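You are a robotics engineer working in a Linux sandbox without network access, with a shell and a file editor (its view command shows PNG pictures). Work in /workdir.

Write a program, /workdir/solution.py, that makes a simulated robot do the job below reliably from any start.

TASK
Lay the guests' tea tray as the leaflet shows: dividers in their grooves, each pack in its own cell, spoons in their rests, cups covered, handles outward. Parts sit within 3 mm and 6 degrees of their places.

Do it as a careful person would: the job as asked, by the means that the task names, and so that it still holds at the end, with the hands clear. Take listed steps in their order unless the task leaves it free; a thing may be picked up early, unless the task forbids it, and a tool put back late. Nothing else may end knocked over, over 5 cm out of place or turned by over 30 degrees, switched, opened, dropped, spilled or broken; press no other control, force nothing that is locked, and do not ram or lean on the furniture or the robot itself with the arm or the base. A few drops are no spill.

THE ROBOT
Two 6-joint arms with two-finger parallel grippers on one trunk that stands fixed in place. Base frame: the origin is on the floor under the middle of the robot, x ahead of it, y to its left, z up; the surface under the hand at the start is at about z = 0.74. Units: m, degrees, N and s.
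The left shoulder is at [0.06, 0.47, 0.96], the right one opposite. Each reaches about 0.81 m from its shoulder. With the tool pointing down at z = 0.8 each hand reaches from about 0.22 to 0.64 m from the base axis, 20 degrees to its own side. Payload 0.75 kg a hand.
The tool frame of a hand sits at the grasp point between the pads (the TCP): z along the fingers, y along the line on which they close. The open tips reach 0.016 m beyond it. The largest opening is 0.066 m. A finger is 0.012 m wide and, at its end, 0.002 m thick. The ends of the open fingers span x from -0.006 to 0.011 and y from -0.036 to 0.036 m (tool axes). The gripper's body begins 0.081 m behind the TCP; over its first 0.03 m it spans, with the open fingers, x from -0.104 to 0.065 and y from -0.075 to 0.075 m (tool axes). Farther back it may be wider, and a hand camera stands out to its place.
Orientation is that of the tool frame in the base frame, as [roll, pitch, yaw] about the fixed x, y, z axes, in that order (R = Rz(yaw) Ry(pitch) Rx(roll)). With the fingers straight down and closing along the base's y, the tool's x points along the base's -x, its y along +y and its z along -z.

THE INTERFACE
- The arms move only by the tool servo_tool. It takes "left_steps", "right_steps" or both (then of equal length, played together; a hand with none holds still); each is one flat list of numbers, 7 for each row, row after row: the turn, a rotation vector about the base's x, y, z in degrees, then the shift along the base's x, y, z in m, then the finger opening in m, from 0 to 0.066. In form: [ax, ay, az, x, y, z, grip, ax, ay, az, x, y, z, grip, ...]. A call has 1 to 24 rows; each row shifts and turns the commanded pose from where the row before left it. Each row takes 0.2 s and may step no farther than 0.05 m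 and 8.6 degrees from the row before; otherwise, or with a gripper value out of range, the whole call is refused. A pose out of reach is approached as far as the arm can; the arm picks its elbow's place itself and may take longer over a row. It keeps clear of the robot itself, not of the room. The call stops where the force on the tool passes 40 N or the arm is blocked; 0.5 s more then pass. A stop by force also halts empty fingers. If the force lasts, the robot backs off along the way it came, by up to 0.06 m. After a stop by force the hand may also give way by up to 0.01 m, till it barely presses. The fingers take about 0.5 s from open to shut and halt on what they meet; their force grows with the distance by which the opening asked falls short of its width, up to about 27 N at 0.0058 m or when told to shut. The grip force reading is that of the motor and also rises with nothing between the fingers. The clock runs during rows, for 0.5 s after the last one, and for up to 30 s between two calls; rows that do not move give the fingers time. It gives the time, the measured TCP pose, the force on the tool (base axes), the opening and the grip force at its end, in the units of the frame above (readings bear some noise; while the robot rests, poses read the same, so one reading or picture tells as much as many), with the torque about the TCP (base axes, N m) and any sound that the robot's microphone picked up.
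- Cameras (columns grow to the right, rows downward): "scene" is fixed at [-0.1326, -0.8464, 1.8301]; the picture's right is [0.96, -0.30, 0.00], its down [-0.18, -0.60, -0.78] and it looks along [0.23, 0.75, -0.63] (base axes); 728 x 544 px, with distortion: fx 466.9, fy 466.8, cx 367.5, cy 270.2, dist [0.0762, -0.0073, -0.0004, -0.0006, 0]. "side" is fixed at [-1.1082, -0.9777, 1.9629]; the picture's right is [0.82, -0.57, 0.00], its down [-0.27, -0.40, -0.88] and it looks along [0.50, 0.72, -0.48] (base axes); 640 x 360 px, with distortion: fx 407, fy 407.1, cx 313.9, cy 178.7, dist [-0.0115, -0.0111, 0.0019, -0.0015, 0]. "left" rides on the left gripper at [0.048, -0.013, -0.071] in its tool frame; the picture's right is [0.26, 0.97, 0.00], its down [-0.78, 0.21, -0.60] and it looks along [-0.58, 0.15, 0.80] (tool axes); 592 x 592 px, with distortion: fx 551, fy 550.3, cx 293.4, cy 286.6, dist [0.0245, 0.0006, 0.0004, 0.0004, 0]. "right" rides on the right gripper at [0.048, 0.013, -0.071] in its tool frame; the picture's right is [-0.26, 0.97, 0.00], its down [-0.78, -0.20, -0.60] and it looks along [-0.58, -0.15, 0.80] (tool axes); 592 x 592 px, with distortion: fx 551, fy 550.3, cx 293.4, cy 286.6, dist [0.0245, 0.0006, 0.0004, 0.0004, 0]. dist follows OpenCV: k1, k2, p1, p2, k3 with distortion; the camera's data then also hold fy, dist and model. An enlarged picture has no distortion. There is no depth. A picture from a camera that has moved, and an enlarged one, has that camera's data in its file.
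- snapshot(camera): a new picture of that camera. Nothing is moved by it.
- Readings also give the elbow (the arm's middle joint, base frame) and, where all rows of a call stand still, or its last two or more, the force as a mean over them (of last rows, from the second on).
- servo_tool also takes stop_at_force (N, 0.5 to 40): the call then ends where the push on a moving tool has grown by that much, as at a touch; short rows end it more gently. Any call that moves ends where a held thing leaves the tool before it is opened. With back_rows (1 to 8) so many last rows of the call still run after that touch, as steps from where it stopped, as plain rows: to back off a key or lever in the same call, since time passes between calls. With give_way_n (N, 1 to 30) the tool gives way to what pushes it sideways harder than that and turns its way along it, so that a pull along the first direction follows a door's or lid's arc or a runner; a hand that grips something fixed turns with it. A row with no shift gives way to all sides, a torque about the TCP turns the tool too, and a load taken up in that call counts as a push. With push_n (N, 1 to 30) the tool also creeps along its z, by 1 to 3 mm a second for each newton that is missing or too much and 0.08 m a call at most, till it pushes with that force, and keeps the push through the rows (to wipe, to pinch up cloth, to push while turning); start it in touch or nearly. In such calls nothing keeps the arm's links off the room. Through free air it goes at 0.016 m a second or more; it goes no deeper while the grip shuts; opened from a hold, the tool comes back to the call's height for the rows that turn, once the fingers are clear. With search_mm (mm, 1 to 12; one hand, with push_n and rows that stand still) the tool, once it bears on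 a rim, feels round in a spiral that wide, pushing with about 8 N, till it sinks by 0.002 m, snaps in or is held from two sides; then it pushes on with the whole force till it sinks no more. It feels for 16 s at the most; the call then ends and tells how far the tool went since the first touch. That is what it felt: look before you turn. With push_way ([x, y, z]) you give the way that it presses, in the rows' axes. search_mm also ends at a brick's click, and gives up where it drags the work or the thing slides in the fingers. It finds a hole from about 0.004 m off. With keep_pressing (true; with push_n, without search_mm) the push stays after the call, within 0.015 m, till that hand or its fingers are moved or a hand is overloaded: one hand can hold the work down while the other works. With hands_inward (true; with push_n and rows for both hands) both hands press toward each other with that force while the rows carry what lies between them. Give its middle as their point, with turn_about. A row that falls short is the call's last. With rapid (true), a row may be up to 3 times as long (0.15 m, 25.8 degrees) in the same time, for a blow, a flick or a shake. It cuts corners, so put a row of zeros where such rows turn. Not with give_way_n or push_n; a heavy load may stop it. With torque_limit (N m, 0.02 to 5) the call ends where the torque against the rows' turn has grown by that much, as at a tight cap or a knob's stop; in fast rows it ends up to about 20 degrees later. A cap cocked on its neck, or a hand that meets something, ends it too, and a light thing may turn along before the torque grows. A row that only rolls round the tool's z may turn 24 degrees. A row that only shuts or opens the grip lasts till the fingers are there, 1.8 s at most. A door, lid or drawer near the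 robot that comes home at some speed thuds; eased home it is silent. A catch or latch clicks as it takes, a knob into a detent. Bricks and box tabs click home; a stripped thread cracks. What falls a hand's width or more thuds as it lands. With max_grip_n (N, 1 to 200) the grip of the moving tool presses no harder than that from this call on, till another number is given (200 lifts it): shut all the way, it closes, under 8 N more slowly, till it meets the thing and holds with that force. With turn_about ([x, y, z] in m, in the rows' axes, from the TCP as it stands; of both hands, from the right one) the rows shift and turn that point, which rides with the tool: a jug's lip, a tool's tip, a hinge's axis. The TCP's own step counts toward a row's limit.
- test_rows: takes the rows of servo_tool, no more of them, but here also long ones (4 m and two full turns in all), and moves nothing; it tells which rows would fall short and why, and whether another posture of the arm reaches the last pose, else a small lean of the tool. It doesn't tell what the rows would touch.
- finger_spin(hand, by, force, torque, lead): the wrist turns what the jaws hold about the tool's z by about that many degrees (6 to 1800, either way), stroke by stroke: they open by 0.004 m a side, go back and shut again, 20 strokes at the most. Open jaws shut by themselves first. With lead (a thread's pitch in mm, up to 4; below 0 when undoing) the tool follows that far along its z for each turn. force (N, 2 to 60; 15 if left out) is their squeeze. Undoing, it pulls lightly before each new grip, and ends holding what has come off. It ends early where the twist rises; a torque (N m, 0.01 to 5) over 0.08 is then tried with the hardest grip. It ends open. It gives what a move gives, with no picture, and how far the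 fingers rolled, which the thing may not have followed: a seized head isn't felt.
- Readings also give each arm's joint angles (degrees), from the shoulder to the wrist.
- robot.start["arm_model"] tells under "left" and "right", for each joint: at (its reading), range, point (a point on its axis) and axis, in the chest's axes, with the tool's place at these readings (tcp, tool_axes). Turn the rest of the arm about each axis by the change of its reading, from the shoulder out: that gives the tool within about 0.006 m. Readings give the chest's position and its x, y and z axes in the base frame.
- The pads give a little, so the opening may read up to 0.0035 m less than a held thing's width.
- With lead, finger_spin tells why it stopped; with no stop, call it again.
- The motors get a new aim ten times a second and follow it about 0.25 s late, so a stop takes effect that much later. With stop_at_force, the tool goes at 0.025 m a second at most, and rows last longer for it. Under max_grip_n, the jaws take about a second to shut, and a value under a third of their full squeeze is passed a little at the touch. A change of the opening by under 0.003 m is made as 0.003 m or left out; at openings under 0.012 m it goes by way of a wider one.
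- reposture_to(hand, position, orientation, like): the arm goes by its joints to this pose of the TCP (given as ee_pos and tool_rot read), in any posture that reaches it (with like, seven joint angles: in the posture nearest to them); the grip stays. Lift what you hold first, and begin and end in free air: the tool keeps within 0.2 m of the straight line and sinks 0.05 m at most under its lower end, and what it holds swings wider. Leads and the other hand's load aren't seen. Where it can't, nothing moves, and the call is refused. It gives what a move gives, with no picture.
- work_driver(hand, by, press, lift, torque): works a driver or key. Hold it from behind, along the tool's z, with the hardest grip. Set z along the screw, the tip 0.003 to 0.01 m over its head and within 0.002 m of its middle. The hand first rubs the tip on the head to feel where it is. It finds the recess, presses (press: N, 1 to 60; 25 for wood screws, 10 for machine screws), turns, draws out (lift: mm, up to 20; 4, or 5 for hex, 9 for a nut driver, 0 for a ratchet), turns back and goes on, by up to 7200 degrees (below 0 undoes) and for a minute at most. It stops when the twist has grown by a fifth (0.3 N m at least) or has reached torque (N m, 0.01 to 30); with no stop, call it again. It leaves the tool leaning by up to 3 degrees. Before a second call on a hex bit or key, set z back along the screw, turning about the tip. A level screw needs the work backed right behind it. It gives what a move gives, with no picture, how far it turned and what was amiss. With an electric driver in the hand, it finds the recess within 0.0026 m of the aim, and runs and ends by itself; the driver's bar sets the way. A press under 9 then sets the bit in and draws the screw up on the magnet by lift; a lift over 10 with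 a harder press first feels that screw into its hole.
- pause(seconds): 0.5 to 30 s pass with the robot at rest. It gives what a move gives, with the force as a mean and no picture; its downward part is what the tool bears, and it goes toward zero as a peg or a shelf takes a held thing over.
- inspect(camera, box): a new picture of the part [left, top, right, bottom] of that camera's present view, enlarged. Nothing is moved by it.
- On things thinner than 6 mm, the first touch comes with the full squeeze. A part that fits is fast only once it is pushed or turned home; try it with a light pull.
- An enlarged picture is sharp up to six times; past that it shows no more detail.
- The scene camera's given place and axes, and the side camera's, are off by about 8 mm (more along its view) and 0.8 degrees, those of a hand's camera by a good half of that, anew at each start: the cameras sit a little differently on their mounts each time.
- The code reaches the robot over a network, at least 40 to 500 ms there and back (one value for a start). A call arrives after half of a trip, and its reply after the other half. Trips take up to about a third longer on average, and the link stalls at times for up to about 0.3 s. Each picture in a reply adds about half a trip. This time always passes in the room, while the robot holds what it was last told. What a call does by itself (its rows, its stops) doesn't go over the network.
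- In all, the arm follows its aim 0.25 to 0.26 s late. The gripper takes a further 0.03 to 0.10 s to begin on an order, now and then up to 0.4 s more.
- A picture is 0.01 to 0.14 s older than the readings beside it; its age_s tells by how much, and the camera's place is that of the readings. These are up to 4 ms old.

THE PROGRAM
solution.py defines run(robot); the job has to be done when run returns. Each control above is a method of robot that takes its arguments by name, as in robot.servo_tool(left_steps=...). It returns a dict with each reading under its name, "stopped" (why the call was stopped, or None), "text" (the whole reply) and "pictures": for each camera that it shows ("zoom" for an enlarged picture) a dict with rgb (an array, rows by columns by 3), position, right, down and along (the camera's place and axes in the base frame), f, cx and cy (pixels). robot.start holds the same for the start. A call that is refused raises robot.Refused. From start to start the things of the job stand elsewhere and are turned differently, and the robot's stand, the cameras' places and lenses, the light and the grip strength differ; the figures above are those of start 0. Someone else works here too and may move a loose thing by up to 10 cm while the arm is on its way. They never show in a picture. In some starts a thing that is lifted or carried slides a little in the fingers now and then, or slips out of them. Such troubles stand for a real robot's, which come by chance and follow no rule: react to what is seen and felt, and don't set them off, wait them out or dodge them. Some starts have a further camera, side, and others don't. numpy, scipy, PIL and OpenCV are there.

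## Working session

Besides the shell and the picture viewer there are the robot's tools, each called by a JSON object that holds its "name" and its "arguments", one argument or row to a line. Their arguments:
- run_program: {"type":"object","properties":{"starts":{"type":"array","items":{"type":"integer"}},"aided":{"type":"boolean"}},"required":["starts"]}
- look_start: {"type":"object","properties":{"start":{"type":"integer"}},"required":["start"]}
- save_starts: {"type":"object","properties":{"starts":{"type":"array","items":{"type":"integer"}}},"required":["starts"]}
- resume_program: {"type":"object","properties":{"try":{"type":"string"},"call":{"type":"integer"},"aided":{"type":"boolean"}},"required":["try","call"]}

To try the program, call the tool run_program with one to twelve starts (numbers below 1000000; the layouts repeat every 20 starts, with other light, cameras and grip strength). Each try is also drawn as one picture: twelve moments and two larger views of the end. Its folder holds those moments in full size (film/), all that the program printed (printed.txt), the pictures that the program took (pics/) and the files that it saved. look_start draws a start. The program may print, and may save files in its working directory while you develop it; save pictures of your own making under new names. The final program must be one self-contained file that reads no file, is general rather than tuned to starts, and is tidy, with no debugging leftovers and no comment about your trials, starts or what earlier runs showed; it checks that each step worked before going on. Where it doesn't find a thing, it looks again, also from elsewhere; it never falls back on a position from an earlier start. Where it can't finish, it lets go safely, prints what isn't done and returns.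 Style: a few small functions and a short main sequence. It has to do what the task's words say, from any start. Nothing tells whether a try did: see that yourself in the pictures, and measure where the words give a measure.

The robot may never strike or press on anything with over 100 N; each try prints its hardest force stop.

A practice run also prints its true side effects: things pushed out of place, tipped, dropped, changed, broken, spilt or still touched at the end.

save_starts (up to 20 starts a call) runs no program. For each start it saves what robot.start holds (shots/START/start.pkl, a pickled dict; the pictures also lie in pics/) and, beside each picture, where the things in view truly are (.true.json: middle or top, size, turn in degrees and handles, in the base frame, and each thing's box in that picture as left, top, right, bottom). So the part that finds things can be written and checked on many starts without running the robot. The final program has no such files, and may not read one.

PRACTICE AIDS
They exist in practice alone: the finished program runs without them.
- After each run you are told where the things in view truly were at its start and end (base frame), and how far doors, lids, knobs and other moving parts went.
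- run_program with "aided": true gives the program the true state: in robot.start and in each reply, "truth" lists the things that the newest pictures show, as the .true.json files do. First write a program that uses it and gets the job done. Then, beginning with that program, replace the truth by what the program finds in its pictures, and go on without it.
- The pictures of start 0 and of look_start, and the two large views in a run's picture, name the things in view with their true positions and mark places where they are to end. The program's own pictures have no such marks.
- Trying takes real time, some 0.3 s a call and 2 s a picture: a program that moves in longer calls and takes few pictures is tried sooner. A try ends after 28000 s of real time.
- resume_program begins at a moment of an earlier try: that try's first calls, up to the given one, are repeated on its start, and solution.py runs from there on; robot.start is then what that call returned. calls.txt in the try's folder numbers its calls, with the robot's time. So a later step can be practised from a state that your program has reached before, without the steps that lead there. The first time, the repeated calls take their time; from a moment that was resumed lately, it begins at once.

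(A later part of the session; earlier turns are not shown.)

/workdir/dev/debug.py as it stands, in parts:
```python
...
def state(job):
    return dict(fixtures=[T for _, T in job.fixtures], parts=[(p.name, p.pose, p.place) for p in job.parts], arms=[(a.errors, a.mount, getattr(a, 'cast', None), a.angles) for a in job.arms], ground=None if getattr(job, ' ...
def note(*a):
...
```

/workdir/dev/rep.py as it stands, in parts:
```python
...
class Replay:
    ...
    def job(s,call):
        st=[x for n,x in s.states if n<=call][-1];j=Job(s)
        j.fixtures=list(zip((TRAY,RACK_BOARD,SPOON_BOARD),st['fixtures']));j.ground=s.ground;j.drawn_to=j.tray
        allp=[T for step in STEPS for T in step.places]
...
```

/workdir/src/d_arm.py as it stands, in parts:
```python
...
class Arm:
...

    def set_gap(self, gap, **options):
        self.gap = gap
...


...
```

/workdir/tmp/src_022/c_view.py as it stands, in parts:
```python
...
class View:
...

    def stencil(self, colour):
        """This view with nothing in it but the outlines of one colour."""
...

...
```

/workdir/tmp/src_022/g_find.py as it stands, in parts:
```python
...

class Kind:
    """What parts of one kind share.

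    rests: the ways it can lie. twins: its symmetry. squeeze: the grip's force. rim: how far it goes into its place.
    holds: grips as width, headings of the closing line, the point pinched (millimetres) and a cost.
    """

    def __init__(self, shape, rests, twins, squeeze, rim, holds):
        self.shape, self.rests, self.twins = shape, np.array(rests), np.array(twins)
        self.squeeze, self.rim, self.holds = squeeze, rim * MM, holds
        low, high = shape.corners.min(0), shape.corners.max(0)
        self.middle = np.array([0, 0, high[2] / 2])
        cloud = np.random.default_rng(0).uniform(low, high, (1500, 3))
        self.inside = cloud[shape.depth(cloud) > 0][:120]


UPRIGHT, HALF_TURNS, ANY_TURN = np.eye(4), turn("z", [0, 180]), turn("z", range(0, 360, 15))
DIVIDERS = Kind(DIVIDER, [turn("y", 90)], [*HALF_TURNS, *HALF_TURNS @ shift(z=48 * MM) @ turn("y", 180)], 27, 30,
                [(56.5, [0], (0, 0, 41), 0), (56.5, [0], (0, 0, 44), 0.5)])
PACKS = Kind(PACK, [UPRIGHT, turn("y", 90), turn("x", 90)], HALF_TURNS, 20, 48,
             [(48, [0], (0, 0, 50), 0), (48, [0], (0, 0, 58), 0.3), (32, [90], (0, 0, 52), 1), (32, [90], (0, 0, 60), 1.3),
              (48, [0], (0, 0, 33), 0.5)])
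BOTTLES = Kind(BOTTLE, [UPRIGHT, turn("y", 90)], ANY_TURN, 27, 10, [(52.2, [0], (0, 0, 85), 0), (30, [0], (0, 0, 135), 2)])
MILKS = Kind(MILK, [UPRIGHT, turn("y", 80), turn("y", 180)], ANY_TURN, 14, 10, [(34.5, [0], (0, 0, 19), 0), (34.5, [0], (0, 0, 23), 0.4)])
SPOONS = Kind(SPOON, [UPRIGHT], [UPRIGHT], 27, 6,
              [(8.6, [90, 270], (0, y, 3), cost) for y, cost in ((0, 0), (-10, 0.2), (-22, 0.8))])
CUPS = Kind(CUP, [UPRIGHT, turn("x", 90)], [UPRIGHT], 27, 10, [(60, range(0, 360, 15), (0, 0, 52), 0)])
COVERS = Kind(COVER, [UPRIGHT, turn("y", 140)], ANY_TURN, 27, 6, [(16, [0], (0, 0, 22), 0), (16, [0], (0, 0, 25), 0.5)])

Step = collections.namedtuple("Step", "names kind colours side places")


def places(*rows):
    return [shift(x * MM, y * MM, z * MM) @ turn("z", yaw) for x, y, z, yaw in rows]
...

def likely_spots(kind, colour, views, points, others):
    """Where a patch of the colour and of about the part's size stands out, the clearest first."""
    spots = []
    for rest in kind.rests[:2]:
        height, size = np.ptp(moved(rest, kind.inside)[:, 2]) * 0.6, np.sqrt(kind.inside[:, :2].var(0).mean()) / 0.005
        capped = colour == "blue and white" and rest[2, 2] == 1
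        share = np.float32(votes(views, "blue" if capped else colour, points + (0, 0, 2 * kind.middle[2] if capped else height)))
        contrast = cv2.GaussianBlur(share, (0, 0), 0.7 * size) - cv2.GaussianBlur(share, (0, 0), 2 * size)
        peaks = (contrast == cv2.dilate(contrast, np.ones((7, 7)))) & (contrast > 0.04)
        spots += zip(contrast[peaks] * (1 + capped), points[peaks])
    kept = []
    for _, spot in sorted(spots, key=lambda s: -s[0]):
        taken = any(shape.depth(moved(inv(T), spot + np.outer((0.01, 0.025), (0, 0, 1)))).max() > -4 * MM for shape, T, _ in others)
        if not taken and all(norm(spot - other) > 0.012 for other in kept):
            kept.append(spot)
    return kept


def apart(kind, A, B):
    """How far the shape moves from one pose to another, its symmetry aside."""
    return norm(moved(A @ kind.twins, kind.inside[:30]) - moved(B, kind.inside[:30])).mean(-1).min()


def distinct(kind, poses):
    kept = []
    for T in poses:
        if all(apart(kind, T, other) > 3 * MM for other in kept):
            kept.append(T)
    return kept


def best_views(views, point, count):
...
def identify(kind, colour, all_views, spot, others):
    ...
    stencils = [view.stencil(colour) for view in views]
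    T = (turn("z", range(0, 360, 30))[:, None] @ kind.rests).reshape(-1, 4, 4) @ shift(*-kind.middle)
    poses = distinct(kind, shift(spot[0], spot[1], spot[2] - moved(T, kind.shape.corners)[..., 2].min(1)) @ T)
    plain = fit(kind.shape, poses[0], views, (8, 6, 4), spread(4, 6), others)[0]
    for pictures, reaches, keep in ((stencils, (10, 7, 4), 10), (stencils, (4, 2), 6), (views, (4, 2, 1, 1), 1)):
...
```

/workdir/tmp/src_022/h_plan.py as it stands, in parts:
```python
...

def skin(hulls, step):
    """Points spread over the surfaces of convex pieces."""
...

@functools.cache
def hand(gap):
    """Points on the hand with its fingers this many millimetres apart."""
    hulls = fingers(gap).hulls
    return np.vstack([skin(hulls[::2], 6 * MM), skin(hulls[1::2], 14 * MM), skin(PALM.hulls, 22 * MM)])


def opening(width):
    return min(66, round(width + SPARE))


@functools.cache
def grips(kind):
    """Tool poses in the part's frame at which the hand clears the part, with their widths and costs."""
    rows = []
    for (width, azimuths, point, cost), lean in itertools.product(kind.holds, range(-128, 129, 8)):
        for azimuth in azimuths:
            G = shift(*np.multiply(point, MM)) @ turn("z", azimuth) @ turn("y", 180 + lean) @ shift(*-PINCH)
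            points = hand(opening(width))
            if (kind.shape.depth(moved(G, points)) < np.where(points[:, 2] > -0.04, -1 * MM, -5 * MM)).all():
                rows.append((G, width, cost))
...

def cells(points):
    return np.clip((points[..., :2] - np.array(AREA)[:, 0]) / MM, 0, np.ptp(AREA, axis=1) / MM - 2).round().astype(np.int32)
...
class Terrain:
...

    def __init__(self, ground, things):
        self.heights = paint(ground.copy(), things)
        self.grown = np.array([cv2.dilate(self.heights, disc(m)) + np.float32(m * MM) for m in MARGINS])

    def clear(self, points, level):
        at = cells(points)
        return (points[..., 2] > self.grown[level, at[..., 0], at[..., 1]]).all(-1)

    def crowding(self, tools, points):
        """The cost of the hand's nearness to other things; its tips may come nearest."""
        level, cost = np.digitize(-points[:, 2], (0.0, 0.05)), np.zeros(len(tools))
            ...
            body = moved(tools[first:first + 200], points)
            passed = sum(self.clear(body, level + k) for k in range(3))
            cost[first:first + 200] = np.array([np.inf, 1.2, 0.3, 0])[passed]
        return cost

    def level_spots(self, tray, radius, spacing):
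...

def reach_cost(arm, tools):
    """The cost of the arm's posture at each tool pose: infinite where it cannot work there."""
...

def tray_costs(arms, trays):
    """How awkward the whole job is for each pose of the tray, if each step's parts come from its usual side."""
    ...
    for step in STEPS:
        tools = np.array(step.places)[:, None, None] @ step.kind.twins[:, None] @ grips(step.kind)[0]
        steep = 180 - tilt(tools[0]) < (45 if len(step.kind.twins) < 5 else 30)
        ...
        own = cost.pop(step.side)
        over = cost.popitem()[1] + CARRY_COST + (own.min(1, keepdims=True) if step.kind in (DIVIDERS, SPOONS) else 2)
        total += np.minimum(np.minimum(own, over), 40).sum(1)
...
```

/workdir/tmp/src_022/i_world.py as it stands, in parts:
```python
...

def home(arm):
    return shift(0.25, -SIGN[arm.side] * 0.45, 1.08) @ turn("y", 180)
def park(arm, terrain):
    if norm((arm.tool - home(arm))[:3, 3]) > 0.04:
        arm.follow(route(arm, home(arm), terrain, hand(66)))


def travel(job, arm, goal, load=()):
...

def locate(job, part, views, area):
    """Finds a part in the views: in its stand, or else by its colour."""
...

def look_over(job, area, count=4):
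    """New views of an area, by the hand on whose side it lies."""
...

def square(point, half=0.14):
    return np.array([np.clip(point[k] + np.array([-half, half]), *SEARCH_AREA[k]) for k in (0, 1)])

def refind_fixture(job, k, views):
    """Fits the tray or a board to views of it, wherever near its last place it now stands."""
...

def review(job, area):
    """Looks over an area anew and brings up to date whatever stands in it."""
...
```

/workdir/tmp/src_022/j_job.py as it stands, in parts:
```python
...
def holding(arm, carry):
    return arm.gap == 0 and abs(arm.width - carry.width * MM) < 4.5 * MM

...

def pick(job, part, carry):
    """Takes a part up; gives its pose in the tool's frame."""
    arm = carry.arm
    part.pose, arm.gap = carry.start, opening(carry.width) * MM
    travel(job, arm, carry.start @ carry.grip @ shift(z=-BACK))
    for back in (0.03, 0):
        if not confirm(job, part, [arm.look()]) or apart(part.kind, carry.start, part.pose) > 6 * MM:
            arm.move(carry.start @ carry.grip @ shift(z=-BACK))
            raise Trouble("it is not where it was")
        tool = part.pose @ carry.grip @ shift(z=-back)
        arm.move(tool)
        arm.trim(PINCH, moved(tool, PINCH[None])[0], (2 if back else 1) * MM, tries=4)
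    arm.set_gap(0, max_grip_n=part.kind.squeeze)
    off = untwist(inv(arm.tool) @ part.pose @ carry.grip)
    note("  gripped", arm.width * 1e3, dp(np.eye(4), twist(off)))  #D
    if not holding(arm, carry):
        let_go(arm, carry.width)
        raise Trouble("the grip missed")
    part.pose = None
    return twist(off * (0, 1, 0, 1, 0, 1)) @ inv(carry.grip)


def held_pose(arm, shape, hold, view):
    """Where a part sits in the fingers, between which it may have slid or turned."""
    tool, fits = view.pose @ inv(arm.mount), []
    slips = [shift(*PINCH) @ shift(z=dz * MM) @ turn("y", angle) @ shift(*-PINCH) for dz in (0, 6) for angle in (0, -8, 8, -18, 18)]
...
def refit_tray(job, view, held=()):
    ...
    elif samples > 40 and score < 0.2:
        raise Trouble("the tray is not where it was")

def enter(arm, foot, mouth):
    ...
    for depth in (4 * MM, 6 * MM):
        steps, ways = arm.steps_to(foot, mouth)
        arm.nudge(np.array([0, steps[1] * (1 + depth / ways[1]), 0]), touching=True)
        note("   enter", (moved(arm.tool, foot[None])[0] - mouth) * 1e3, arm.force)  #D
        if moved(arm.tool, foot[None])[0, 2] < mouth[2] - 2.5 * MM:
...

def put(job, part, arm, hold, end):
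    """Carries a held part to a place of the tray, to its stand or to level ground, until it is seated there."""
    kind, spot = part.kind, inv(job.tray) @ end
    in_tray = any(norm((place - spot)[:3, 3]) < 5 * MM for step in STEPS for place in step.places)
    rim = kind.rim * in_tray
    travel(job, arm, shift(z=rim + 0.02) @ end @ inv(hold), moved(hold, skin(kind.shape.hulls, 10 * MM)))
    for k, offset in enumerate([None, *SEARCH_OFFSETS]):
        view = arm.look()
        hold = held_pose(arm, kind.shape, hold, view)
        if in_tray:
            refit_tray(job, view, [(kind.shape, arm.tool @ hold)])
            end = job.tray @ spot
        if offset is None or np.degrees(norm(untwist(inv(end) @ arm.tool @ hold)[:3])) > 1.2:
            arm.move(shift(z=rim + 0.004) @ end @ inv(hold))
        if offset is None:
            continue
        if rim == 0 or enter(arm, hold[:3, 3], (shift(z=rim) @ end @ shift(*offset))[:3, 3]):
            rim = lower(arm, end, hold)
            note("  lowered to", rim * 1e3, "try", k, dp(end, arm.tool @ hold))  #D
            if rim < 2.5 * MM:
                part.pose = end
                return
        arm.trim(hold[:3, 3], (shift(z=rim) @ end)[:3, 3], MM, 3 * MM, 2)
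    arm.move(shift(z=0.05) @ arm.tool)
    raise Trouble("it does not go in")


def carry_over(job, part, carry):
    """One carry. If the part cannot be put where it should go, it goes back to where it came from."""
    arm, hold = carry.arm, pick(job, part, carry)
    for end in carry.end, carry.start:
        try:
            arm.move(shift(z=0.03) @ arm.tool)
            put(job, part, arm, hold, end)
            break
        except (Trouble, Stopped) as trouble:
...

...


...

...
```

```bash
cd /workdir && python - <<'E'
def sub(f,a,b,n=1):
    s=open(f).read(); assert a in s,(f,a); open(f,'w').write(s.replace(a,b,n))
def between(f,a,b,new):
    s=open(f).read(); i=s.index(a); j=s.index(b,i) if b else len(s); open(f,'w').write(s[:i]+new+s[j:])
f='src/d_arm.py'
sub(f,'''    def set_gap(self''','''    def dip(self, point, target, depth):
        """Lowers a point of the tool with the shoulder alone, to a depth beyond a target."""
        steps, ways = self.steps_to(point, target)
        self.nudge(np.array([0, steps[1] * (1 + depth / ways[1]), 0]), touching=True)

    def set_gap(self''')

f='src/g_find.py'
between(f,'class Kind:','Step = collections','''class Kind:
    """What parts of one kind share.

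    rests: the ways it can lie. twins: its symmetry. squeeze: the grip's force. rim: how far it goes into its place.
    holds: grips as width, frames whose y is the closing line, the point pinched (millimetres) and a cost.
    """

    def __init__(self, shape, rests, twins, squeeze, rim, holds):
        self.shape, self.twins, self.squeeze, self.rim, self.holds = shape, np.array(twins), squeeze, rim * MM, holds
        low, high = shape.corners.min(0), shape.corners.max(0)
        self.middle, self.thin = np.array([0, 0, high[2] / 2]), min(high - low) < 6 * MM
        self.rests = np.array(rests) @ shift(*-self.middle)
        self.rests[:, 2, 3] -= moved(self.rests, shape.corners)[..., 2].min(1)
        cloud = np.random.default_rng(0).uniform(low, high, (1500, 3))
        self.inside = cloud[shape.depth(cloud) > 0][:120]


UPRIGHT, HALF_TURNS, ANY_TURN = np.eye(4), turn("z", [0, 180]), turn("z", range(0, 360, 15))
ALONG, ACROSS = turn("z", [0]), turn("z", [90])
DIVIDERS = Kind(DIVIDER, turn("y", [90, 0]), [*HALF_TURNS, *HALF_TURNS @ shift(z=48 * MM) @ turn("y", 180)], 27, 30,
                [(56.5, ALONG, (0, 0, 41), 0), (56.5, ALONG, (0, 0, 44), 0.5), (3.7, ACROSS, (0, 0, 41), 3)])
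PACKS = Kind(PACK, [UPRIGHT, turn("y", 90), turn("x", 90)], HALF_TURNS, 20, 48,
             [(48, ALONG, (0, 0, 50), 0), (48, ALONG, (0, 0, 58), 0.3), (48, ALONG, (0, 0, 33), 0.5),
              (32, ACROSS, (0, 0, 52), 1), (32, ACROSS, (0, 0, 60), 1.3)])
BOTTLES = Kind(BOTTLE, turn("y", [0, 90]), ANY_TURN, 27, 10, [(52.2, ALONG, (0, 0, 85), 0), (30, ALONG, (0, 0, 135), 2)])
MILKS = Kind(MILK, turn("y", [0, 80, 180]), ANY_TURN, 14, 10, [(34.5, ALONG, (0, 0, 19), 0), (34.5, ALONG, (0, 0, 23), 0.4)])
SPOONS = Kind(SPOON, turn("y", [0, 180, 90, 270]), [UPRIGHT], 27, 6,
              [*[(9, ACROSS @ HALF_TURNS, (0, y, 3), cost) for y, cost in ((0, 0), (-10, 0.2), (-22, 0.8))],
               (3, turn("x", [90, 270]), (0, 0, 1.5), 3)])
CUPS = Kind(CUP, turn("x", [0, 90, 180]), [UPRIGHT], 27, 10, [(60, ANY_TURN, (0, 0, 52), 0)])
COVERS = Kind(COVER, turn("y", [0, 140]), ANY_TURN, 27, 6, [(16, ALONG, (0, 0, 22), 0), (16, ALONG, (0, 0, 25), 0.5)])

''')
between(f,'def likely_spots','def apart','''def likely_spots(kind, colour, views, points, others):
    """Where a patch of the colour and of about the part's size stands out, the clearest first."""
    spots, size = [], np.sqrt(kind.inside[:, :2].var(0).mean()) / 0.005
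    for rest in kind.rests[:2]:
        height, capped = moved(rest, kind.inside)[:, 2].max(), colour == "blue and white" and rest[2, 2] == 1
        share = np.float32(votes(views, "blue" if capped else colour, points + (0, 0, height * (1 if capped else 0.6))))
        contrast = cv2.GaussianBlur(share, (0, 0), 0.7 * size) - cv2.GaussianBlur(share, (0, 0), 2 * size)
        peaks = (contrast == cv2.dilate(contrast, np.ones((7, 7)))) & (contrast > 0.04)
        spots += zip(contrast[peaks] * (1 + capped), points[peaks])
    kept = []
    for _, spot in sorted(spots, key=lambda s: -s[0]):
        taken = any(shape.depth(moved(inv(T), spot + np.outer((0.01, 0.025), (0, 0, 1)))).max() > -4 * MM for shape, T, _ in others)
        if not taken and all(norm(spot - other) > 0.012 for other in kept):
            kept.append(spot)
    return kept


def likely_outlines(kind, views, points):
    """Poses in which a thin part's outline meets most of the edges that nothing known accounts for."""
    guesses = []
    for rest in kind.rests:
        share = np.float32(votes(views, "strange", points + (0, 0, moved(rest, kind.inside)[:, 2].max())))
        for T in turn("z", range(0, 360, 4)) @ rest:
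            template = np.zeros((65, 65), np.float32)
            cv2.polylines(template, [cv2.convexHull(np.int32(moved(T, hull)[:, 1::-1] / (2 * MM) + 32.5)) for hull in kind.shape.hulls], True, 1)
            match = cv2.filter2D(share, -1, template / (template.sum() + 20), borderType=cv2.BORDER_CONSTANT)
            guesses.append((match.max(), shift(*points.reshape(-1, 3)[match.argmax()]) @ T))
    return distinct(kind, [T for _, T in sorted(guesses, key=lambda guess: -guess[0])[:60]])


''')
sub(f,'''    T = (turn("z", range(0, 360, 30))[:, None] @ kind.rests).reshape(-1, 4, 4) @ shift(*-kind.middle)
    poses = distinct(kind, shift(spot[0], spot[1], spot[2] - moved(T, kind.shape.corners)[..., 2].min(1)) @ T)
''','''    poses = distinct(kind, (shift(*spot) @ turn("z", range(0, 360, 30))[:, None] @ kind.rests).reshape(-1, 4, 4))
''')

f='src/c_view.py'
sub(f,'''    def stencil(self''','''    def mark_strange(self, fixtures, parts):
        """Maps the sharp edges that the known things do not account for."""
        smooth = cv2.GaussianBlur(self.rgb, (0, 0), 0.8).astype(np.float32)
        contrast = 2 * np.hypot(*norm(np.array(np.gradient(smooth, axis=(0, 1))))) / (smooth.mean(2) + 25)
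        strange = contrast ** 2 / (contrast ** 2 + 0.15 ** 2)
        for shape, T in fixtures:
            _, pixels, normals = self.outline(shape, T)
            along = 7 * normals[:, ::-1] * (1, -1)
            cv2.polylines(strange, np.int32(np.stack([pixels - along, pixels + along], 1)), False, 0, 6)
        for hull in (cv2.convexHull(np.int32(self.project(moved(T, hull)))) for shape, T in parts for hull in shape.hulls):
            cv2.polylines(cv2.fillConvexPoly(strange, hull, 0), [hull], True, 0, 6)
        self.maps["strange"] = cv2.dilate(strange, np.ones((3, 3)))[::2, ::2]

    def stencil(self''')

f='src/h_plan.py'
between(f,'PINCH = ','def skin','''PINCH, TIP_CORNERS = np.array([4.5, 0, 8]) * MM, np.array([(-0.3, 0, 15), (9.5, 0, 15)]) * MM
BACK, SPARE, CARRY_COST = 0.07, 11, 4.0
MARGINS, BEYOND_EDGE = (1, 3, 6, 10, 16), 0.002
SPOON_ROLLS = np.array([0, -12, 12, -24, 24, -48, 48])  # a spoon let go aslant drops flat

Grips = collections.namedtuple("Grips", "tool width cost press")
Carry = collections.namedtuple("Carry", "cost arm start grip width press end settle")


''')
between(f,'@functools.cache\ndef grips','def cells','''@functools.cache
def grips(kind):
    """Tool poses in the part's frame at which the hand clears the part.

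    A thin part that lies flat is taken with the very tips, which are then pressed down on the ground.
    """
    rows = []
    for (width, frames, point, cost), lean in itertools.product(kind.holds, range(-176, 184, 8)):
        for G in shift(*np.multiply(point, MM)) @ frames @ turn("y", 180 + lean) @ shift(*-PINCH):
            points = hand(opening(width))
            if (kind.shape.depth(moved(G, points)) < np.where(points[:, 2] > -0.04, -1 * MM, -5 * MM)).all():
                rows.append((G, width, cost, 0))
                for rest in kind.rests if kind.thin else ():
                    lack = 2.5 * MM - moved(rest @ G, TIP_CORNERS)[:, 2].min()
                    if lack > 0 and tilt(rest @ G) > 130:
                        rows.append((shift(*lack * rest[2, :3]) @ G, width, cost + 1, 3.5 * MM))
    return Grips(*map(np.array, zip(*rows)))


''')
sub(f,'''    def __init__(self, ground, things):
        self.heights = paint(ground.copy(), things)
''','''    def __init__(self, ground, things, shunned=()):
        self.heights, self.shunned = paint(ground.copy(), things), shunned
''')
sub(f,'''    def clear(self, points, level):
        at = cells(points)
        return (points[..., 2] > self.grown[level, at[..., 0], at[..., 1]]).all(-1)
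''','''    def lack(self, points, level):
        """How far a set of points would have to rise to keep a margin from everything."""
        at = cells(points)
        return (self.grown[level, at[..., 0], at[..., 1]] - points[..., 2]).max(-1)

    def supports(self, area, step):
        """A grid of points on whatever a thing would come to lie on."""
        points = grid(*area, step)
        at = cells(points)
        points[..., 2] = percentile_filter(self.heights[at[..., 0], at[..., 1]], 65, round(0.025 / step))
        return points
''')
sub(f,'''        """The cost of the hand's nearness to other things; its tips may come nearest."""''','''        """The cost of the hand's nearness to other things (its tips may come nearest) and to poses that have failed."""''')
sub(f,'passed = sum(self.clear(body, level + k) for k in range(3))','passed = sum(self.lack(body, level + k) < 0 for k in range(3))')
sub(f,'''[passed]
        return cost
''','''[passed]
        return cost + sum(3 * np.exp(-((tools - T) ** 2 @ (3, 3, 3, 1000)).sum(1)) for T in self.shunned)
''')
between(f,'def reach_cost','def tray_costs','''def body_gap(tools):
    """The hand's distance from the beam on which the arms stand."""
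    return norm(np.maximum(moved(tools, PALM.corners)[..., ::2] - (0.14, 0.8), 0)).min(-1)


def reach_cost(arm, tools):
    """The cost of the arm's posture at each tool pose: infinite where it cannot work there."""
    lean = 180 - tilt(tools)
    near = (lean < 62) & (norm(tools[..., :3, 3] - HAND * tools[..., :3, 2] - shoulder(arm.side)) < UPPER + FORE + 0.02)
    T, cost = tools[near], np.full(lean.shape, np.inf, np.float32)
    q = arm.solve(T)
    room = np.min([slack(q), slack(arm.solve(T @ shift(z=-BACK))), slack(arm.solve(shift(z=0.05) @ T)) + 4], 0)
    posture = 8 / (np.maximum(room, 0) + 2) + (q[:, 3] / 90) ** 2 + 0.4 * (q[:, 5] / 120) ** 2
    cost[near] = np.where((room > 1) & (body_gap(T) > 0.062), (lean[near] / 35) ** 2 + posture, np.inf)
    return cost


def possible_stops(kind, start, vacant, tray, terrain):
    """Poses in which a part can be put down on its way: vacant places of its kind, and level ground."""
    stops = [T @ turn("z", yaw) for T in vacant for yaw in (range(0, 360, 30) if kind is CUPS else [0])]
    for rest in kind.rests[:1 if kind.thin or kind is COVERS or tilt(start) < 45 else 2 + (kind is PACKS)]:
        yaws = range(0, 360 // len(kind.twins) if rest[2, 2] == 1 else 360, 30)
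        radius = int(np.percentile(norm(moved(rest, kind.inside)[:, :2]), 75) / MM)
        spots = terrain.level_spots(tray, min(radius, 24), 0.02 if len(yaws) == 1 else 0.035)
        poses = (spots[:, None] @ turn("z", yaws) @ rest).reshape(-1, 4, 4)
        stops += list(poses[terrain.lack(moved(poses, skin(kind.shape.hulls, 8 * MM)), 1) < 4.5 * MM])
    return stops


def cheapest_way(picks, puts):
    """The cheapest chain of carries from pose 0 to pose 1, as its cost and rows of arm, grip, from and to."""
    to_go = np.where(np.arange(picks.shape[1]) == 1, 0, np.inf).astype(np.float32)
    for _ in range(4):
        onward = puts + to_go[:, None]
        totals = (picks + onward.min(1, keepdims=True)).swapaxes(0, 1)
        to_go = totals.min((1, 2)) + CARRY_COST
        to_go[1] = 0
    way, here = [], 0
    while here != 1 and len(way) < 4:
        a, g = np.unravel_index(totals[here].argmin(), totals[here].shape)
        way.append((a, g, here, onward[a, :, g].argmin()))
        here = way[-1][-1]
    return to_go[0] - CARRY_COST, way


def plan_carry(arms, kind, start, goal, stops, terrain):
    """The first carry on the cheapest way to the goal, which may lead over stops to change grip or hand."""
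    grip, rolls = grips(kind), SPOON_ROLLS if kind is SPOONS else np.zeros(1)
    aslant = shift(z=abs(rolls) * MM / 12) @ turn("y", rolls)
    poses = np.array([start, goal, *stops])[:, None, None] @ aslant[:, None] @ kind.twins
    costs = np.array([[reach_cost(arm, T[:, :, None] @ grip.tool) for T in poses] for arm in arms])
    costs += grip.cost + (rolls[:, None, None] / 18) ** 2
    picks, puts, checked = costs[:, :, 0].min(2), costs.min((2, 3)), set()
    brink = np.r_[0, 0, np.interp(poses[2:, 0, 0, 0, 3], (0.27, 0.33), (3, 0))].astype(np.float32)
    while True:
        cost, way = cheapest_way(picks, puts + brink[:, None])
        fresh = {(a, s) for a, _, *ends in way for s in ends} - checked
        if np.isinf(cost) or not fresh:
            break
        for a, s in fresh:
            for width in set(grip.width):
                usable = np.isfinite(costs[a, s]) & (grip.width == width)
                costs[a, s][usable] += terrain.crowding((poses[s, :, :, None] @ grip.tool)[usable], hand(opening(width)))
            picks[a, s], puts[a, s] = costs[a, s, 0].min(0), costs[a, s].min((0, 1))
        checked |= fresh
    a, g, _, s = way[0]
    roll, twin = divmod(costs[a, s, :, :, g].argmin(), len(kind.twins))
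    return Carry(cost, arms[a], poses[0, 0, costs[a, 0, 0, :, g].argmin()], grip.tool[g], grip.width[g], grip.press[g],
                 poses[s, roll, twin], inv(aslant[roll]))


def route(arm, goal, terrain, body):
    """Legs to a tool pose: up, across as low as is safe, and down. It swerves from tall things and the table's edge."""
    k, ways = np.arange(24), []
    elbow, wrist, read = links(arm.side, np.linspace(arm.angles, arm.solve(goal), len(k)))
    straight, forearm = arm.true(read), np.linspace(elbow[:, :3, 3], wrist[:, :3, 3], 16, axis=1) - (0, 0, 0.04)
    points = np.hstack([moved(straight, body), forearm])
    for swerve in (0, -0.15, 0.15, -0.3, 0.3, -0.45, 0.45):
        aside = np.outer(swerve * np.sin(np.pi * k / k[-1]), np.cross((0, 0, 1), (goal - arm.tool)[:3, 3]))
        lack = terrain.lack(points + aside[:, None], -1) + 4 * MM
        aside[:, 2] = (lack - 0.012 * (abs(k - k[:, None]) - 1).clip(0)).max(1).clip(0)
        tools = shift(*aside.T) @ straight
        q = np.unwrap(np.vstack([arm.angles, arm.solve(tools)]), period=360, axis=0)[1:]
        risks = tools[:, 2, 3] + 2 * (0.32 - tools[:, 0, 3]).clip(0) + 20 * (0.06 - body_gap(tools)).clip(0) + 0.1 * (2 - slack(q)).clip(0)
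        ways.append((risks.mean() + 0.03 * abs(swerve), aside[[0, -1], 2], np.clip(q, JOINT_LOW, JOINT_HIGH)))
    _, (up, down), across = min(ways, key=lambda way: way[0])
    rise = [*arm.solve(shift(z=np.linspace(0, up, 4)[1:-1]) @ arm.tool).clip(JOINT_LOW, JOINT_HIGH), across[0]]
    fall = arm.solve(shift(z=np.linspace(down, 0, 4)[1:]) @ goal)
    return [rise][:int(up > 0)] + [across[1:]] + [fall][:int(down > 0)]


''')
sub(f,'@ grips(step.kind)[0]','@ grips(step.kind).tool[grips(step.kind).cost < 2]')
sub(f,'own.min(1, keepdims=True) if step.kind in (DIVIDERS, SPOONS) else 2','own.min(1, keepdims=True) if step.kind.thin else 2')

f='src/i_world.py'
between(f,'GOOD = ','def home','''GOOD, SURE = 0.36, 0.45
SEARCH_AREA = (0.24, 0.72), (-0.52, 0.66)
SEARCH_POINTS = list(itertools.product((0.37, 0.58), (-0.39, -0.17, 0.06, 0.29, 0.52)))


class Part:
    """A part with its pose (None while it is held or lost) and the place in the tray that it has been given."""

    def __init__(self, name, step, colour):
        self.name, self.kind, self.colour = name, step.kind, colour
        self.pose = self.place = None
        self.last_seen, self.given_up = np.array([0.5, -SIGN[step.side] * 0.35]), False

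    def lose(self):
        self.last_seen, self.pose, self.place = self.pose[:2, 3], None, None


class Job:
    """The arms, where the tray, the boards and the parts are, and which places are in doubt."""

    def __init__(self, robot):
        self.arms = [Arm(robot, side) for side in SIGN]
        self.parts = [Part(name, step, colour) for step in STEPS for name, colour in zip(step.names, step.colours)]
        self.fixtures, self.doubts, self.shunned = [], [], []
        self.ground, self.drawn_to = np.full(np.round(np.ptp(AREA, axis=1) / MM).astype(int), np.float32(TABLE)), np.eye(4)

    @property
    def tray(self):
        return self.fixtures[0][1]

    def standing(self, but=None):
        return [(part.kind.shape, part.pose) for part in self.parts if part is not but and part.pose is not None]

    def terrain(self, but=None):
        return Terrain(self.ground, self.fixtures + self.standing(but), self.shunned)

    def around(self, point, but=None):
        """The things that may hide something at a point."""
        return [(shape, T, -0.4 * MM) for shape, T in self.fixtures + self.standing(but) if norm(T[:2, 3] - point[:2]) < shape.radius + 0.1]

    def move_fixture(self, k, T):
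        """Notes a new pose of the tray or a board, and of what stands on it."""
        shape, old = self.fixtures[k]
        T = shift(*T[:2, 3], TABLE) @ turn("z", heading(T))
        for part in self.parts:
            if part.pose is not None and (abs((inv(old) @ part.pose)[:2, 3]) < shape.corners[:, :2].max(0)).all():
                part.pose = T @ inv(old) @ part.pose
        self.fixtures[k] = shape, T


''')
sub(f,'''        arm.follow(route(arm, home(arm), terrain, hand(66)))
''','''        arm.follow(route(arm, home(arm), terrain, hand(66)))
        arm.jump(home(arm))
''')
between(f,'def locate(job','def look_over','''def candidates(job, part, views, area):
    """Scored poses of a part: in its stands or by its outline if it is thin, else by its colour."""
    kind, known = part.kind, [(shape, T, 0) for shape, T in job.standing()]
    if not kind.thin:
        for spot in likely_spots(kind, part.colour, views, job.terrain().supports(area, 0.005), known)[:12]:
            yield identify(kind, part.colour, views, spot, known)
        return
    stands = (job.fixtures[1][1] @ shift(np.array([-75, 0, 75]) * MM, 0, 8 * MM) if kind is DIVIDERS
              else job.fixtures[2][1] @ shift(np.array([-90, -35]) * MM, -76 * MM, 20 * MM))
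    for T in [*stands, *(job.tray @ place for step in STEPS if step.kind is kind for place in step.places)]:
        if all(norm(T[:3, 3] - other[:3, 3]) > 0.012 for _, other, _ in known):
            T, score, _ = fit(kind.shape, T, best_views(views, T[:3, 3], 8), (6, 4, 2, 1, 1), spread(2, 3), job.around(T[:3, 3]))
            yield score * (score > SURE), T
    if area is not SEARCH_AREA:
        for view in views:
            view.mark_strange(job.fixtures, job.standing())
        guesses = likely_outlines(kind, views, job.terrain().supports(area, 0.002))[:14]
        fits = [fit(kind.shape, T, views, (8, 5, 3, 2, 1, 1), spread(8, 4), job.around(T[:3, 3])) for T in guesses]
        yield from sorted(((score, T) for T, score, _ in fits), key=lambda found: -found[0])


def locate_lost(job, views, area, enough):
    for part in sorted(job.parts, key=lambda part: part.kind is MILKS):
        for score, T in candidates(job, part, views, area) if part.pose is None else ():
            if score > enough and all(shape.depth(moved(inv(other) @ T, part.kind.inside)).max() < 3 * MM for shape, other in job.standing()):
                part.pose = T
                note(" located", part.name, score, T[:3, 3] * 1e3, tilt(T))  #D
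                break


''')
between(f,'def square','def refind_fixture','')
between(f,'def review',None,'''def review(job, point):
    """Looks over the surroundings of a point anew and brings up to date whatever stands there."""
    note("REVIEW", np.array(point))  #D
    area = np.array([np.clip(point[k] + np.array([-0.15, 0.15]), *SEARCH_AREA[k]) for k in (0, 1)])
    views, (low, high) = look_over(job, area), area.T
    for k, (shape, T) in enumerate(job.fixtures):
        if (abs(T[:2, 3] - (low + high) / 2) < (high - low) / 2 + 0.06).all():
            refind_fixture(job, k, views)
    for part in job.parts:
        if part.pose is not None and ((low < part.pose[:2, 3]) & (part.pose[:2, 3] < high)).all():
            confirm(job, part, views)
    locate_lost(job, views, area, GOOD)
    keep("job", state(job))  #D


def confirm(job, part, views, rise=2):
    """Fits a part anew. If it should be in plain sight and is not there, it counts as lost."""
    shape, others = part.kind.shape, job.around(part.pose[:3, 3], part)
    reaches = (10, 6, 3, 2, 1.5) if len(views) == 1 else (5, 3, 2, 1, 1)
    T, score, _ = fit(shape, part.pose, views, reaches, spread(1, np.where(abs(part.pose[2, :3]) > 0.9, rise, 2)), others)
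    samples = sum(len(view.outline(shape, T, others)[0]) for view in views)
    note("  confirm", part.name, score, samples, dp(part.pose, T))  #D
    if score > 0.3:
        part.pose = T
    elif samples > 30:
        part.lose()
    return score > 0.3


def recover(job):
    """Looks anew at each doubtful place, then farther and farther round for whatever is lost."""
    while job.doubts:
        point = job.doubts[0]
        job.doubts = [other for other in job.doubts if norm(other - point) > 0.06]
        review(job, point)
    for part in job.parts:
        for point in sorted(SEARCH_POINTS, key=lambda point: norm(point - part.last_seen)):
            if part.pose is None and not part.given_up:
                review(job, point)
        part.given_up = part.pose is None


def take_stock(job):
    """Finds everything on the table, and marks what else stands there as an obstacle."""
    views = survey(job)
    locate_lost(job, views, SEARCH_AREA, SURE)
    job.ground = bare_ground(views, job.fixtures + job.standing())
    recover(job)
    job.ground = bare_ground(views, job.fixtures + job.standing())
    keep("job", state(job))  #D
''')

f='src/j_job.py'
sub(f,'return arm.gap == 0 and abs(arm.width - carry.width * MM) < 4.5 * MM','return arm.gap == 0 and abs(arm.width / MM - carry.width) < min(4.5, 0.6 * carry.width)')
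between(f,'def pick(','def held_pose','''def pick(job, part, carry):
    """Takes a part up; gives its pose in the tool's frame."""
    arm, above = carry.arm, carry.start @ carry.grip @ shift(z=-BACK)
    part.pose, arm.gap = carry.start, opening(carry.width) * MM
    travel(job, arm, above)
    for back in (0.03, 0):
        if not confirm(job, part, [arm.look()]) or apart(part.kind, carry.start, part.pose) > 6 * MM:
            arm.move(above)
            raise Trouble("it is not where it was", carry.start)
        tool = part.pose @ carry.grip @ shift(z=-back)
        arm.move(tool)
        arm.trim(PINCH, moved(tool, PINCH[None])[0], (2 if back else 1) * MM, tries=4)
    if carry.press:
        arm.dip(PINCH, moved(tool, PINCH[None])[0], carry.press)
    arm.set_gap(0, max_grip_n=part.kind.squeeze)
    off = untwist(inv(arm.tool) @ part.pose @ carry.grip)
    note("  gripped", arm.width * 1e3, dp(np.eye(4), twist(off)))  #D
    part.lose()
    if not holding(arm, carry):
        let_go(arm, carry.width)
        raise Trouble("the grip missed", tool)
    return twist(off * (0, 1, 0, 1, 0, 1)) @ inv(carry.grip)


''')
sub(f,'raise Trouble("the tray is not where it was")','raise Trouble("the tray is not where it was", job.tray)')
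sub(f,'''        steps, ways = arm.steps_to(foot, mouth)
        arm.nudge(np.array([0, steps[1] * (1 + depth / ways[1]), 0]), touching=True)
''','''        arm.dip(foot, mouth, depth)
''')
between(f,'def put(','def draw_tray','''def put(job, part, arm, hold, end):
    """Carries a held part to a place of the tray, to its stand or to level ground; gives the pose in which it is seated."""
    kind, spot = part.kind, inv(job.tray) @ end
    in_tray = any(norm((place - spot)[:3, 3]) < 5 * MM for step in STEPS if step.kind is kind for place in step.places)
    rim = kind.rim * in_tray
    travel(job, arm, shift(z=rim + 0.02) @ end @ inv(hold), moved(hold, skin(kind.shape.hulls, 10 * MM)))
    for k, offset in enumerate([None, *SEARCH_OFFSETS]):
        view = arm.look()
        hold = held_pose(arm, kind.shape, hold, view)
        if in_tray:
            refit_tray(job, view, [(kind.shape, arm.tool @ hold)])
            end = job.tray @ spot
        if offset is None or np.degrees(norm(untwist(inv(end) @ arm.tool @ hold)[:3])) > 1.2:
            arm.move(shift(z=rim + 0.004) @ end @ inv(hold))
        if offset is None:
            continue
        if rim == 0 or enter(arm, hold[:3, 3], (shift(z=rim) @ end @ shift(*offset))[:3, 3]):
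            if kind is SPOONS and in_tray:  # nothing guides it lengthwise
                arm.trim(hold[:3, 3], end[:3, 3] + (0, 0, 2 * MM), 0.5 * MM, tries=5)
                note("  lowered spoon", k, dp(end, arm.tool @ hold))  #D
                return end
            rim = lower(arm, end, hold)
            note("  lowered to", rim * 1e3, "try", k, dp(end, arm.tool @ hold))  #D
            if rim < 2.5 * MM:
                return end
        arm.trim(hold[:3, 3], (shift(z=rim) @ end)[:3, 3], MM, 3 * MM, 2)
    raise Trouble("it does not go in", end)


def carry_over(job, part, carry):
    """One carry. If the part cannot be put where it should go, it goes back to where it came from."""
    arm, hold = carry.arm, pick(job, part, carry)
    try:
        part.pose = end = put(job, part, arm, hold, carry.end) @ carry.settle
    except Trouble as trouble:
        note("TROUBLE in put", trouble, arm.width * 1e3, arm.tool[:3, 3] * 1e3)  #D
        if holding(arm, carry):
            part.pose = put(job, part, arm, hold, carry.start)
        raise
    finally:
        let_go(arm, carry.width)
    view = arm.look()
    refit_tray(job, view)
    if not confirm(job, part, [view], 0.4):
        raise Trouble("it does not stand where it was put", end)


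''')
sub(f,'''    """Draws the tray nearer by its rim where the arms could not otherwise serve all its places."""
''','''    """Draws the tray nearer by its rim where the arms could not otherwise serve all its places."""
''')
sub(f,'arm.follow(arm.solve(shift(*np.linspace(0 * pull, pull, 4)[1:].T) @ start), 0.25)','arm.follow([arm.solve(shift(*np.linspace(0 * pull, pull, 4)[1:].T) @ start)], 0.25)')
sub(f,'review(job, square(job.tray[:2, 3], 0.16))\n\n\n# ----','review(job, job.tray[:2, 3])\n\n\n# ----')
between(f,'def misplaced',None,'''def seated(job, part, place):
    """Whether a part is as near to a place as a good result asks."""
    offs = [untwist(inv(job.tray @ place @ twin) @ part.pose) for twin in part.kind.twins]
    off = min(offs, key=lambda x: norm(x[:3]))
    angle = np.degrees(norm(off[:2] if len(offs) > 4 else off[:3]))
    if norm(off[3:]) < 0.02: note("  off", part.name, off[3:] * 1e3, angle)  #D
    return norm(off[3:]) < 2.5 * MM and angle < 4.5


def next_carry(job, step, parts, place):
    """The cheapest way to begin bringing one of these parts to a place."""
    goal = job.tray @ place
    parts = [part for part in parts if norm((part.pose - goal)[:2, 3]) < 0.03] or parts
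    plans = [(plan_carry(job.arms, step.kind, part.pose, goal, [], job.terrain(part)), part) for part in parts]
    if min(carry.cost for carry, _ in plans) > CARRY_COST + 2.5:
        plans = []
        for part in parts:
            others = [other.pose for other in job.parts if other is not part and other.kind is step.kind and other.pose is not None]
            vacant = [T for T in job.tray @ step.places if all(norm((T - other)[:2, 3]) > 0.03 for other in others)]
            stops = possible_stops(step.kind, part.pose, vacant * (step.kind is not COVERS), job.tray, job.terrain(part))
            plans.append((plan_carry(job.arms, step.kind, part.pose, goal, stops, job.terrain(part)), part))
    return min(plans, key=lambda plan: plan[0].cost)


def advance(job, step, name, place, limit):
    """Makes one carry toward filling a place; tells whether there is more to do."""
    recover(job)
    free = [part for part in job.parts if part.name == name and part.place is None and part.pose is not None]
    for part in free:
        if seated(job, part, place):
            part.place = place
            return False
    if not free:
        return False
    if norm((job.drawn_to - job.tray)[:2, 3]) > 0.015:
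        draw_tray(job)
        job.drawn_to = job.tray
        return True
    carry, part = next_carry(job, step, free, place)
    note("CARRY", name, carry.arm.side, carry.cost, carry.start[:2, 3], tilt(carry.start), carry.end[:2, 3], tilt(carry.end), "lean", 180 - tilt(np.array([carry.start, carry.end]) @ carry.grip), carry.width, "press" * int(carry.press > 0))  #D
    keep("job", state(job))  #D
    if carry.cost < limit:
        job.shunned += [carry.start @ carry.grip, carry.end @ carry.grip]
        carry_over(job, part, carry)
    elif np.isinf(carry.cost):
        job.doubts.append(part.pose[:2, 3])
        part.lose()
    return carry.cost < limit


def fill(job, step, name, place, limit):
    """Brings a part of that name to a place of the tray, by as many carries and fresh tries as it takes."""
    job.shunned = []
    for _ in range(12):
        try:
            if not advance(job, step, name, place, limit):
                return
        except Trouble as trouble:
            note("TROUBLE", name, trouble)  #D
            job.doubts += [T[:2, 3] for T in trouble.poses]


def open_places(job, step):
    """The step's places that are still to be filled, the farthest first. A cover needs its cup."""
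    filled = [part.place for part in job.parts if part.place is not None]
    tasks = [(name, place) for name, place in zip(step.names, step.places) if not any(place is other for other in filled)]
    return sorted(tasks, key=lambda task: -norm((job.tray @ task[1])[:3, 3] - shoulder(step.side)))


def lay(job, step):
    """One step of the leaflet. Awkward parts wait till their neighbours are out of the way."""
    for limit in (10, np.inf, np.inf):
        for name, place in open_places(job, step):
            if step.kind is not COVERS or any(part.place is not None and (part.place[:2, 3] == place[:2, 3]).all() for part in job.parts):
                fill(job, step, name, place, limit)


def check(job):
    """Looks the tray over, and frees the places whose parts do not sit as they should."""
    review(job, job.tray[:2, 3])
    for part in job.parts:
        if part.place is not None and not seated(job, part, part.place):
            part.place = None


def run(robot):
    job = Job(robot)
    try:
        take_stock(job)
        for _ in range(2):
            if any(open_places(job, step) for step in STEPS):
                for step in STEPS:
                    lay(job, step)
                check(job)
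        for arm in job.arms:
            park(arm, job.terrain())
    except (Trouble, robot.Refused) as trouble:
        print("Stopped:", trouble)
    for part in job.parts:
        if part.place is None:
            print("Not done:", part.name)
''')
sub('dev/debug.py',"ground=None if getattr(job, 'kept', 0) else (setattr(job, 'kept', job.ground is not None) or job.ground))","ground=None if getattr(job, 'kept', 0) is job.ground else (setattr(job, 'kept', job.ground) or job.ground))")
sub('dev/rep.py',"j.ground=s.ground;","j.ground=[x['ground'] for n,x in s.states if n<=call and x['ground'] is not None][-1];")
sub('dev/rep.py',"st=[x for n,x in s.states if n<=call][-1]","call=max(call,s.states[0][0]);st=[x for n,x in s.states if n<=call][-1]")
E
./build.sh && python -c "
import sys; sys.path.insert(0,'dev')
from off import *
for k in (DIVIDERS,PACKS,BOTTLES,MILKS,SPOONS,CUPS,COVERS): g=grips(k);print(len(g.tool),(g.press>0).sum(),k.thin, k.rests[:,:3,3].round(4).tolist())
"; cat dev/p1.py; cat dev/v5.py
```

```text
159 24 True [[-0.024, 0.0, 0.0018], [0.0, 0.0, 0.0]]
225 0 False [[0.0, 0.0, 0.0], [-0.033, 0.0, 0.016], [0.0, 0.033, 0.024]]
65 0 False [[0.0, 0.0, 0.0], [-0.071, 0.0, 0.0261]]
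90 0 False [[0.0, 0.0, 0.0], [-0.0134, 0.0, 0.0137], [-0.0, 0.0, 0.0273]]
464 150 True [[0.0, 0.0, 0.001], [-0.0, 0.0, 0.0035], [-0.0018, 0.0, 0.012], [0.0018, 0.0, 0.012]]
698 0 False [[0.0, 0.0, 0.0], [0.0, 0.033, 0.03], [0.0, 0.0, 0.066]]
45 0 False [[0.0, 0.0, 0.0], [-0.0093, 0.0, 0.0266]]
import off;from off import *
KN={'spoon':SPOONS,'divider':DIVIDERS,'green':PACKS,'breakfast':PACKS,'coffee pack':PACKS,'sugar':PACKS,'cover':COVERS,'bottle':BOTTLES,'tea cup':CUPS,'milk':MILKS}
NM={'green tea':'green','breakfast tea':'breakfast','coffee':'coffee pack','cup':'tea cup'}
for n in map(int,sys.argv[1:]):
    S=calibrated(n);found=pickle.load(open(f'tmp/found{n}.pkl','rb'));arms=list(S.arms.values());t=time.time()
    ground=bare_ground(S.views,S.F+[(KN[a].shape,T) for a,T in found]);t0=S.F[0][1]
    tray=better_tray_pose(arms,t0,Terrain(ground,S.F[1:]+[(KN[a].shape,T) for a,T in found]));F=[(TRAY,tray)]+S.F[1:];todo=list(found);done=[]
    line=f'{n} ({t0[0,3]:.2f},{t0[1,3]:.2f},{heading(tray):.0f})>({tray[0,3]:.2f},{tray[1,3]:.2f}) {time.time()-t:.0f}s '
    for step in STEPS:
      for name,G in sorted(zip(step.names,step.places),key=lambda p:-norm((tray@p[1])[:3,3]-shoulder(step.side))):
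        name=NM.get(name,name);kind=KN[name];best=None
        for i,(a,T) in enumerate(todo):
            if a!=name: continue
            ter=Terrain(ground,F+[(KN[b].shape,U) for j,(b,U) in enumerate(todo) if j!=i]+done)
            c=plan_carry(arms,kind,T,tray@G,[],ter)
            if c.cost>CARRY_COST+2.5:
                stops=possible_stops(kind,T,[tray@g for g in step.places if all(norm((tray@g)[:3,3]-U[:3,3])>.01 for _,U in done)],tray,ter)
                c=plan_carry(arms,kind,T,tray@G,stops,ter)
            if best is None or c.cost<best[0].cost: best=c,i
        if best is None: line+=f'{name[:3]}:? ';continue
        c,i=best;todo.pop(i);done.append((kind.shape,tray@G))
        if c.cost>3: line+=f"{name[:3]}:{c.cost:.1f}{c.arm.side[0]}{'' if c.final else '*'}{180-tilt(c.end@c.grip):.0f} "
    print(line,f'{time.time()-t:.0f}s')
import off;from off import *
ims=[]
WANT=[('green',PACKS,'green',1),('breakfast',PACKS,'red',1),('coffee pack',PACKS,'purple',1),('sugar',PACKS,'yellow',1),('cover',COVERS,'teal',2),('bottle',BOTTLES,'blue and white',1),('tea cup',CUPS,'white',2),('milk',MILKS,'blue and white',2)]
for n in map(int,sys.argv[1:]):
    S=calibrated(n);vs=S.views;others=[];line=f'{n}: ';t=time.time();found=[]
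    for x in(-90,-35):
        T,sc,_=fit(SPOON,S.F[2][1]@shift(x*MM,-.076,.02),vs,(6,4,2,1,1),spread(2,4));others.append((SPOON,T,0));line+=f'sp{sc:.2f} ';found.append(('spoon',T))
    for x in(-75,0,75):
        T,sc,_=fit(DIVIDER,S.F[1][1]@shift(x*MM,0,.008),vs,(4,2,1,1),spread(2,2),[(*S.F[1],-.4*MM)]);others.append((DIVIDER,T,0));line+=f'dv{sc:.2f} ';found.append(('divider',T))
    for name,kind,colour,cnt in WANT:
        P=grid((.24,.72),(-.52,.66),.005,TABLE+.005);got=0;line+=f'| {name[:3]} '
        for sp in likely_spots(kind,colour,vs,P,others)[:8]:
            if got and norm(sp[:2]-others[-1][1][:2,3])<.025: continue
            sc,T=identify(kind,colour,vs,sp,others)
            if sc<.36: line+=f'({sc:.2f}) ';continue
            others.append((kind.shape,T,0));got+=1;c=moved(S.to_truth@T,kind.shape.corners);c=(c.min(0)+c.max(0))/2;found.append((name,T))
            tr=[t for t in S.truth if name in t['name']];line+=f'{sc:.2f} '
            if tr:
                tr=min(tr,key=lambda t:norm(t['centre']-c));d=norm(c-tr['centre'])*1e3
                if d>(12 if kind is CUPS else 6) or abs(tilt(T)-tr['tilt'])>3: line+=f"[d{d:.0f} t{tilt(T):.0f}/{tr['tilt']}] "
                if kind is CUPS or kind is PACKS:
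                    e=(heading(S.to_truth@T)-tr['yaw']+90)%180-90
                    if abs(e)>3 and tilt(T)<45: line+=f'[yaw{e:.0f}] '
            v=max(best_views(vs,T[:3,3],4),key=lambda v:len(v.outline(kind.shape,T,others[:-1])[0])/norm(v.pose[:3,3]-T[:3,3]));ims.append(crop(v,kind.shape,T,120))
            if got==cnt: break
        if got<cnt: line+='MISSING '
    print(line,f'{time.time()-t:.0f}s');pickle.dump(found,open(f'tmp/found{n}.pkl','wb'))
ims+=[ims[0]*0]*(-len(ims)%11)
cv2.imwrite('tmp/m.png',np.vstack([np.hstack(ims[i:i+11]) for i in range(0,len(ims),11)]))
```

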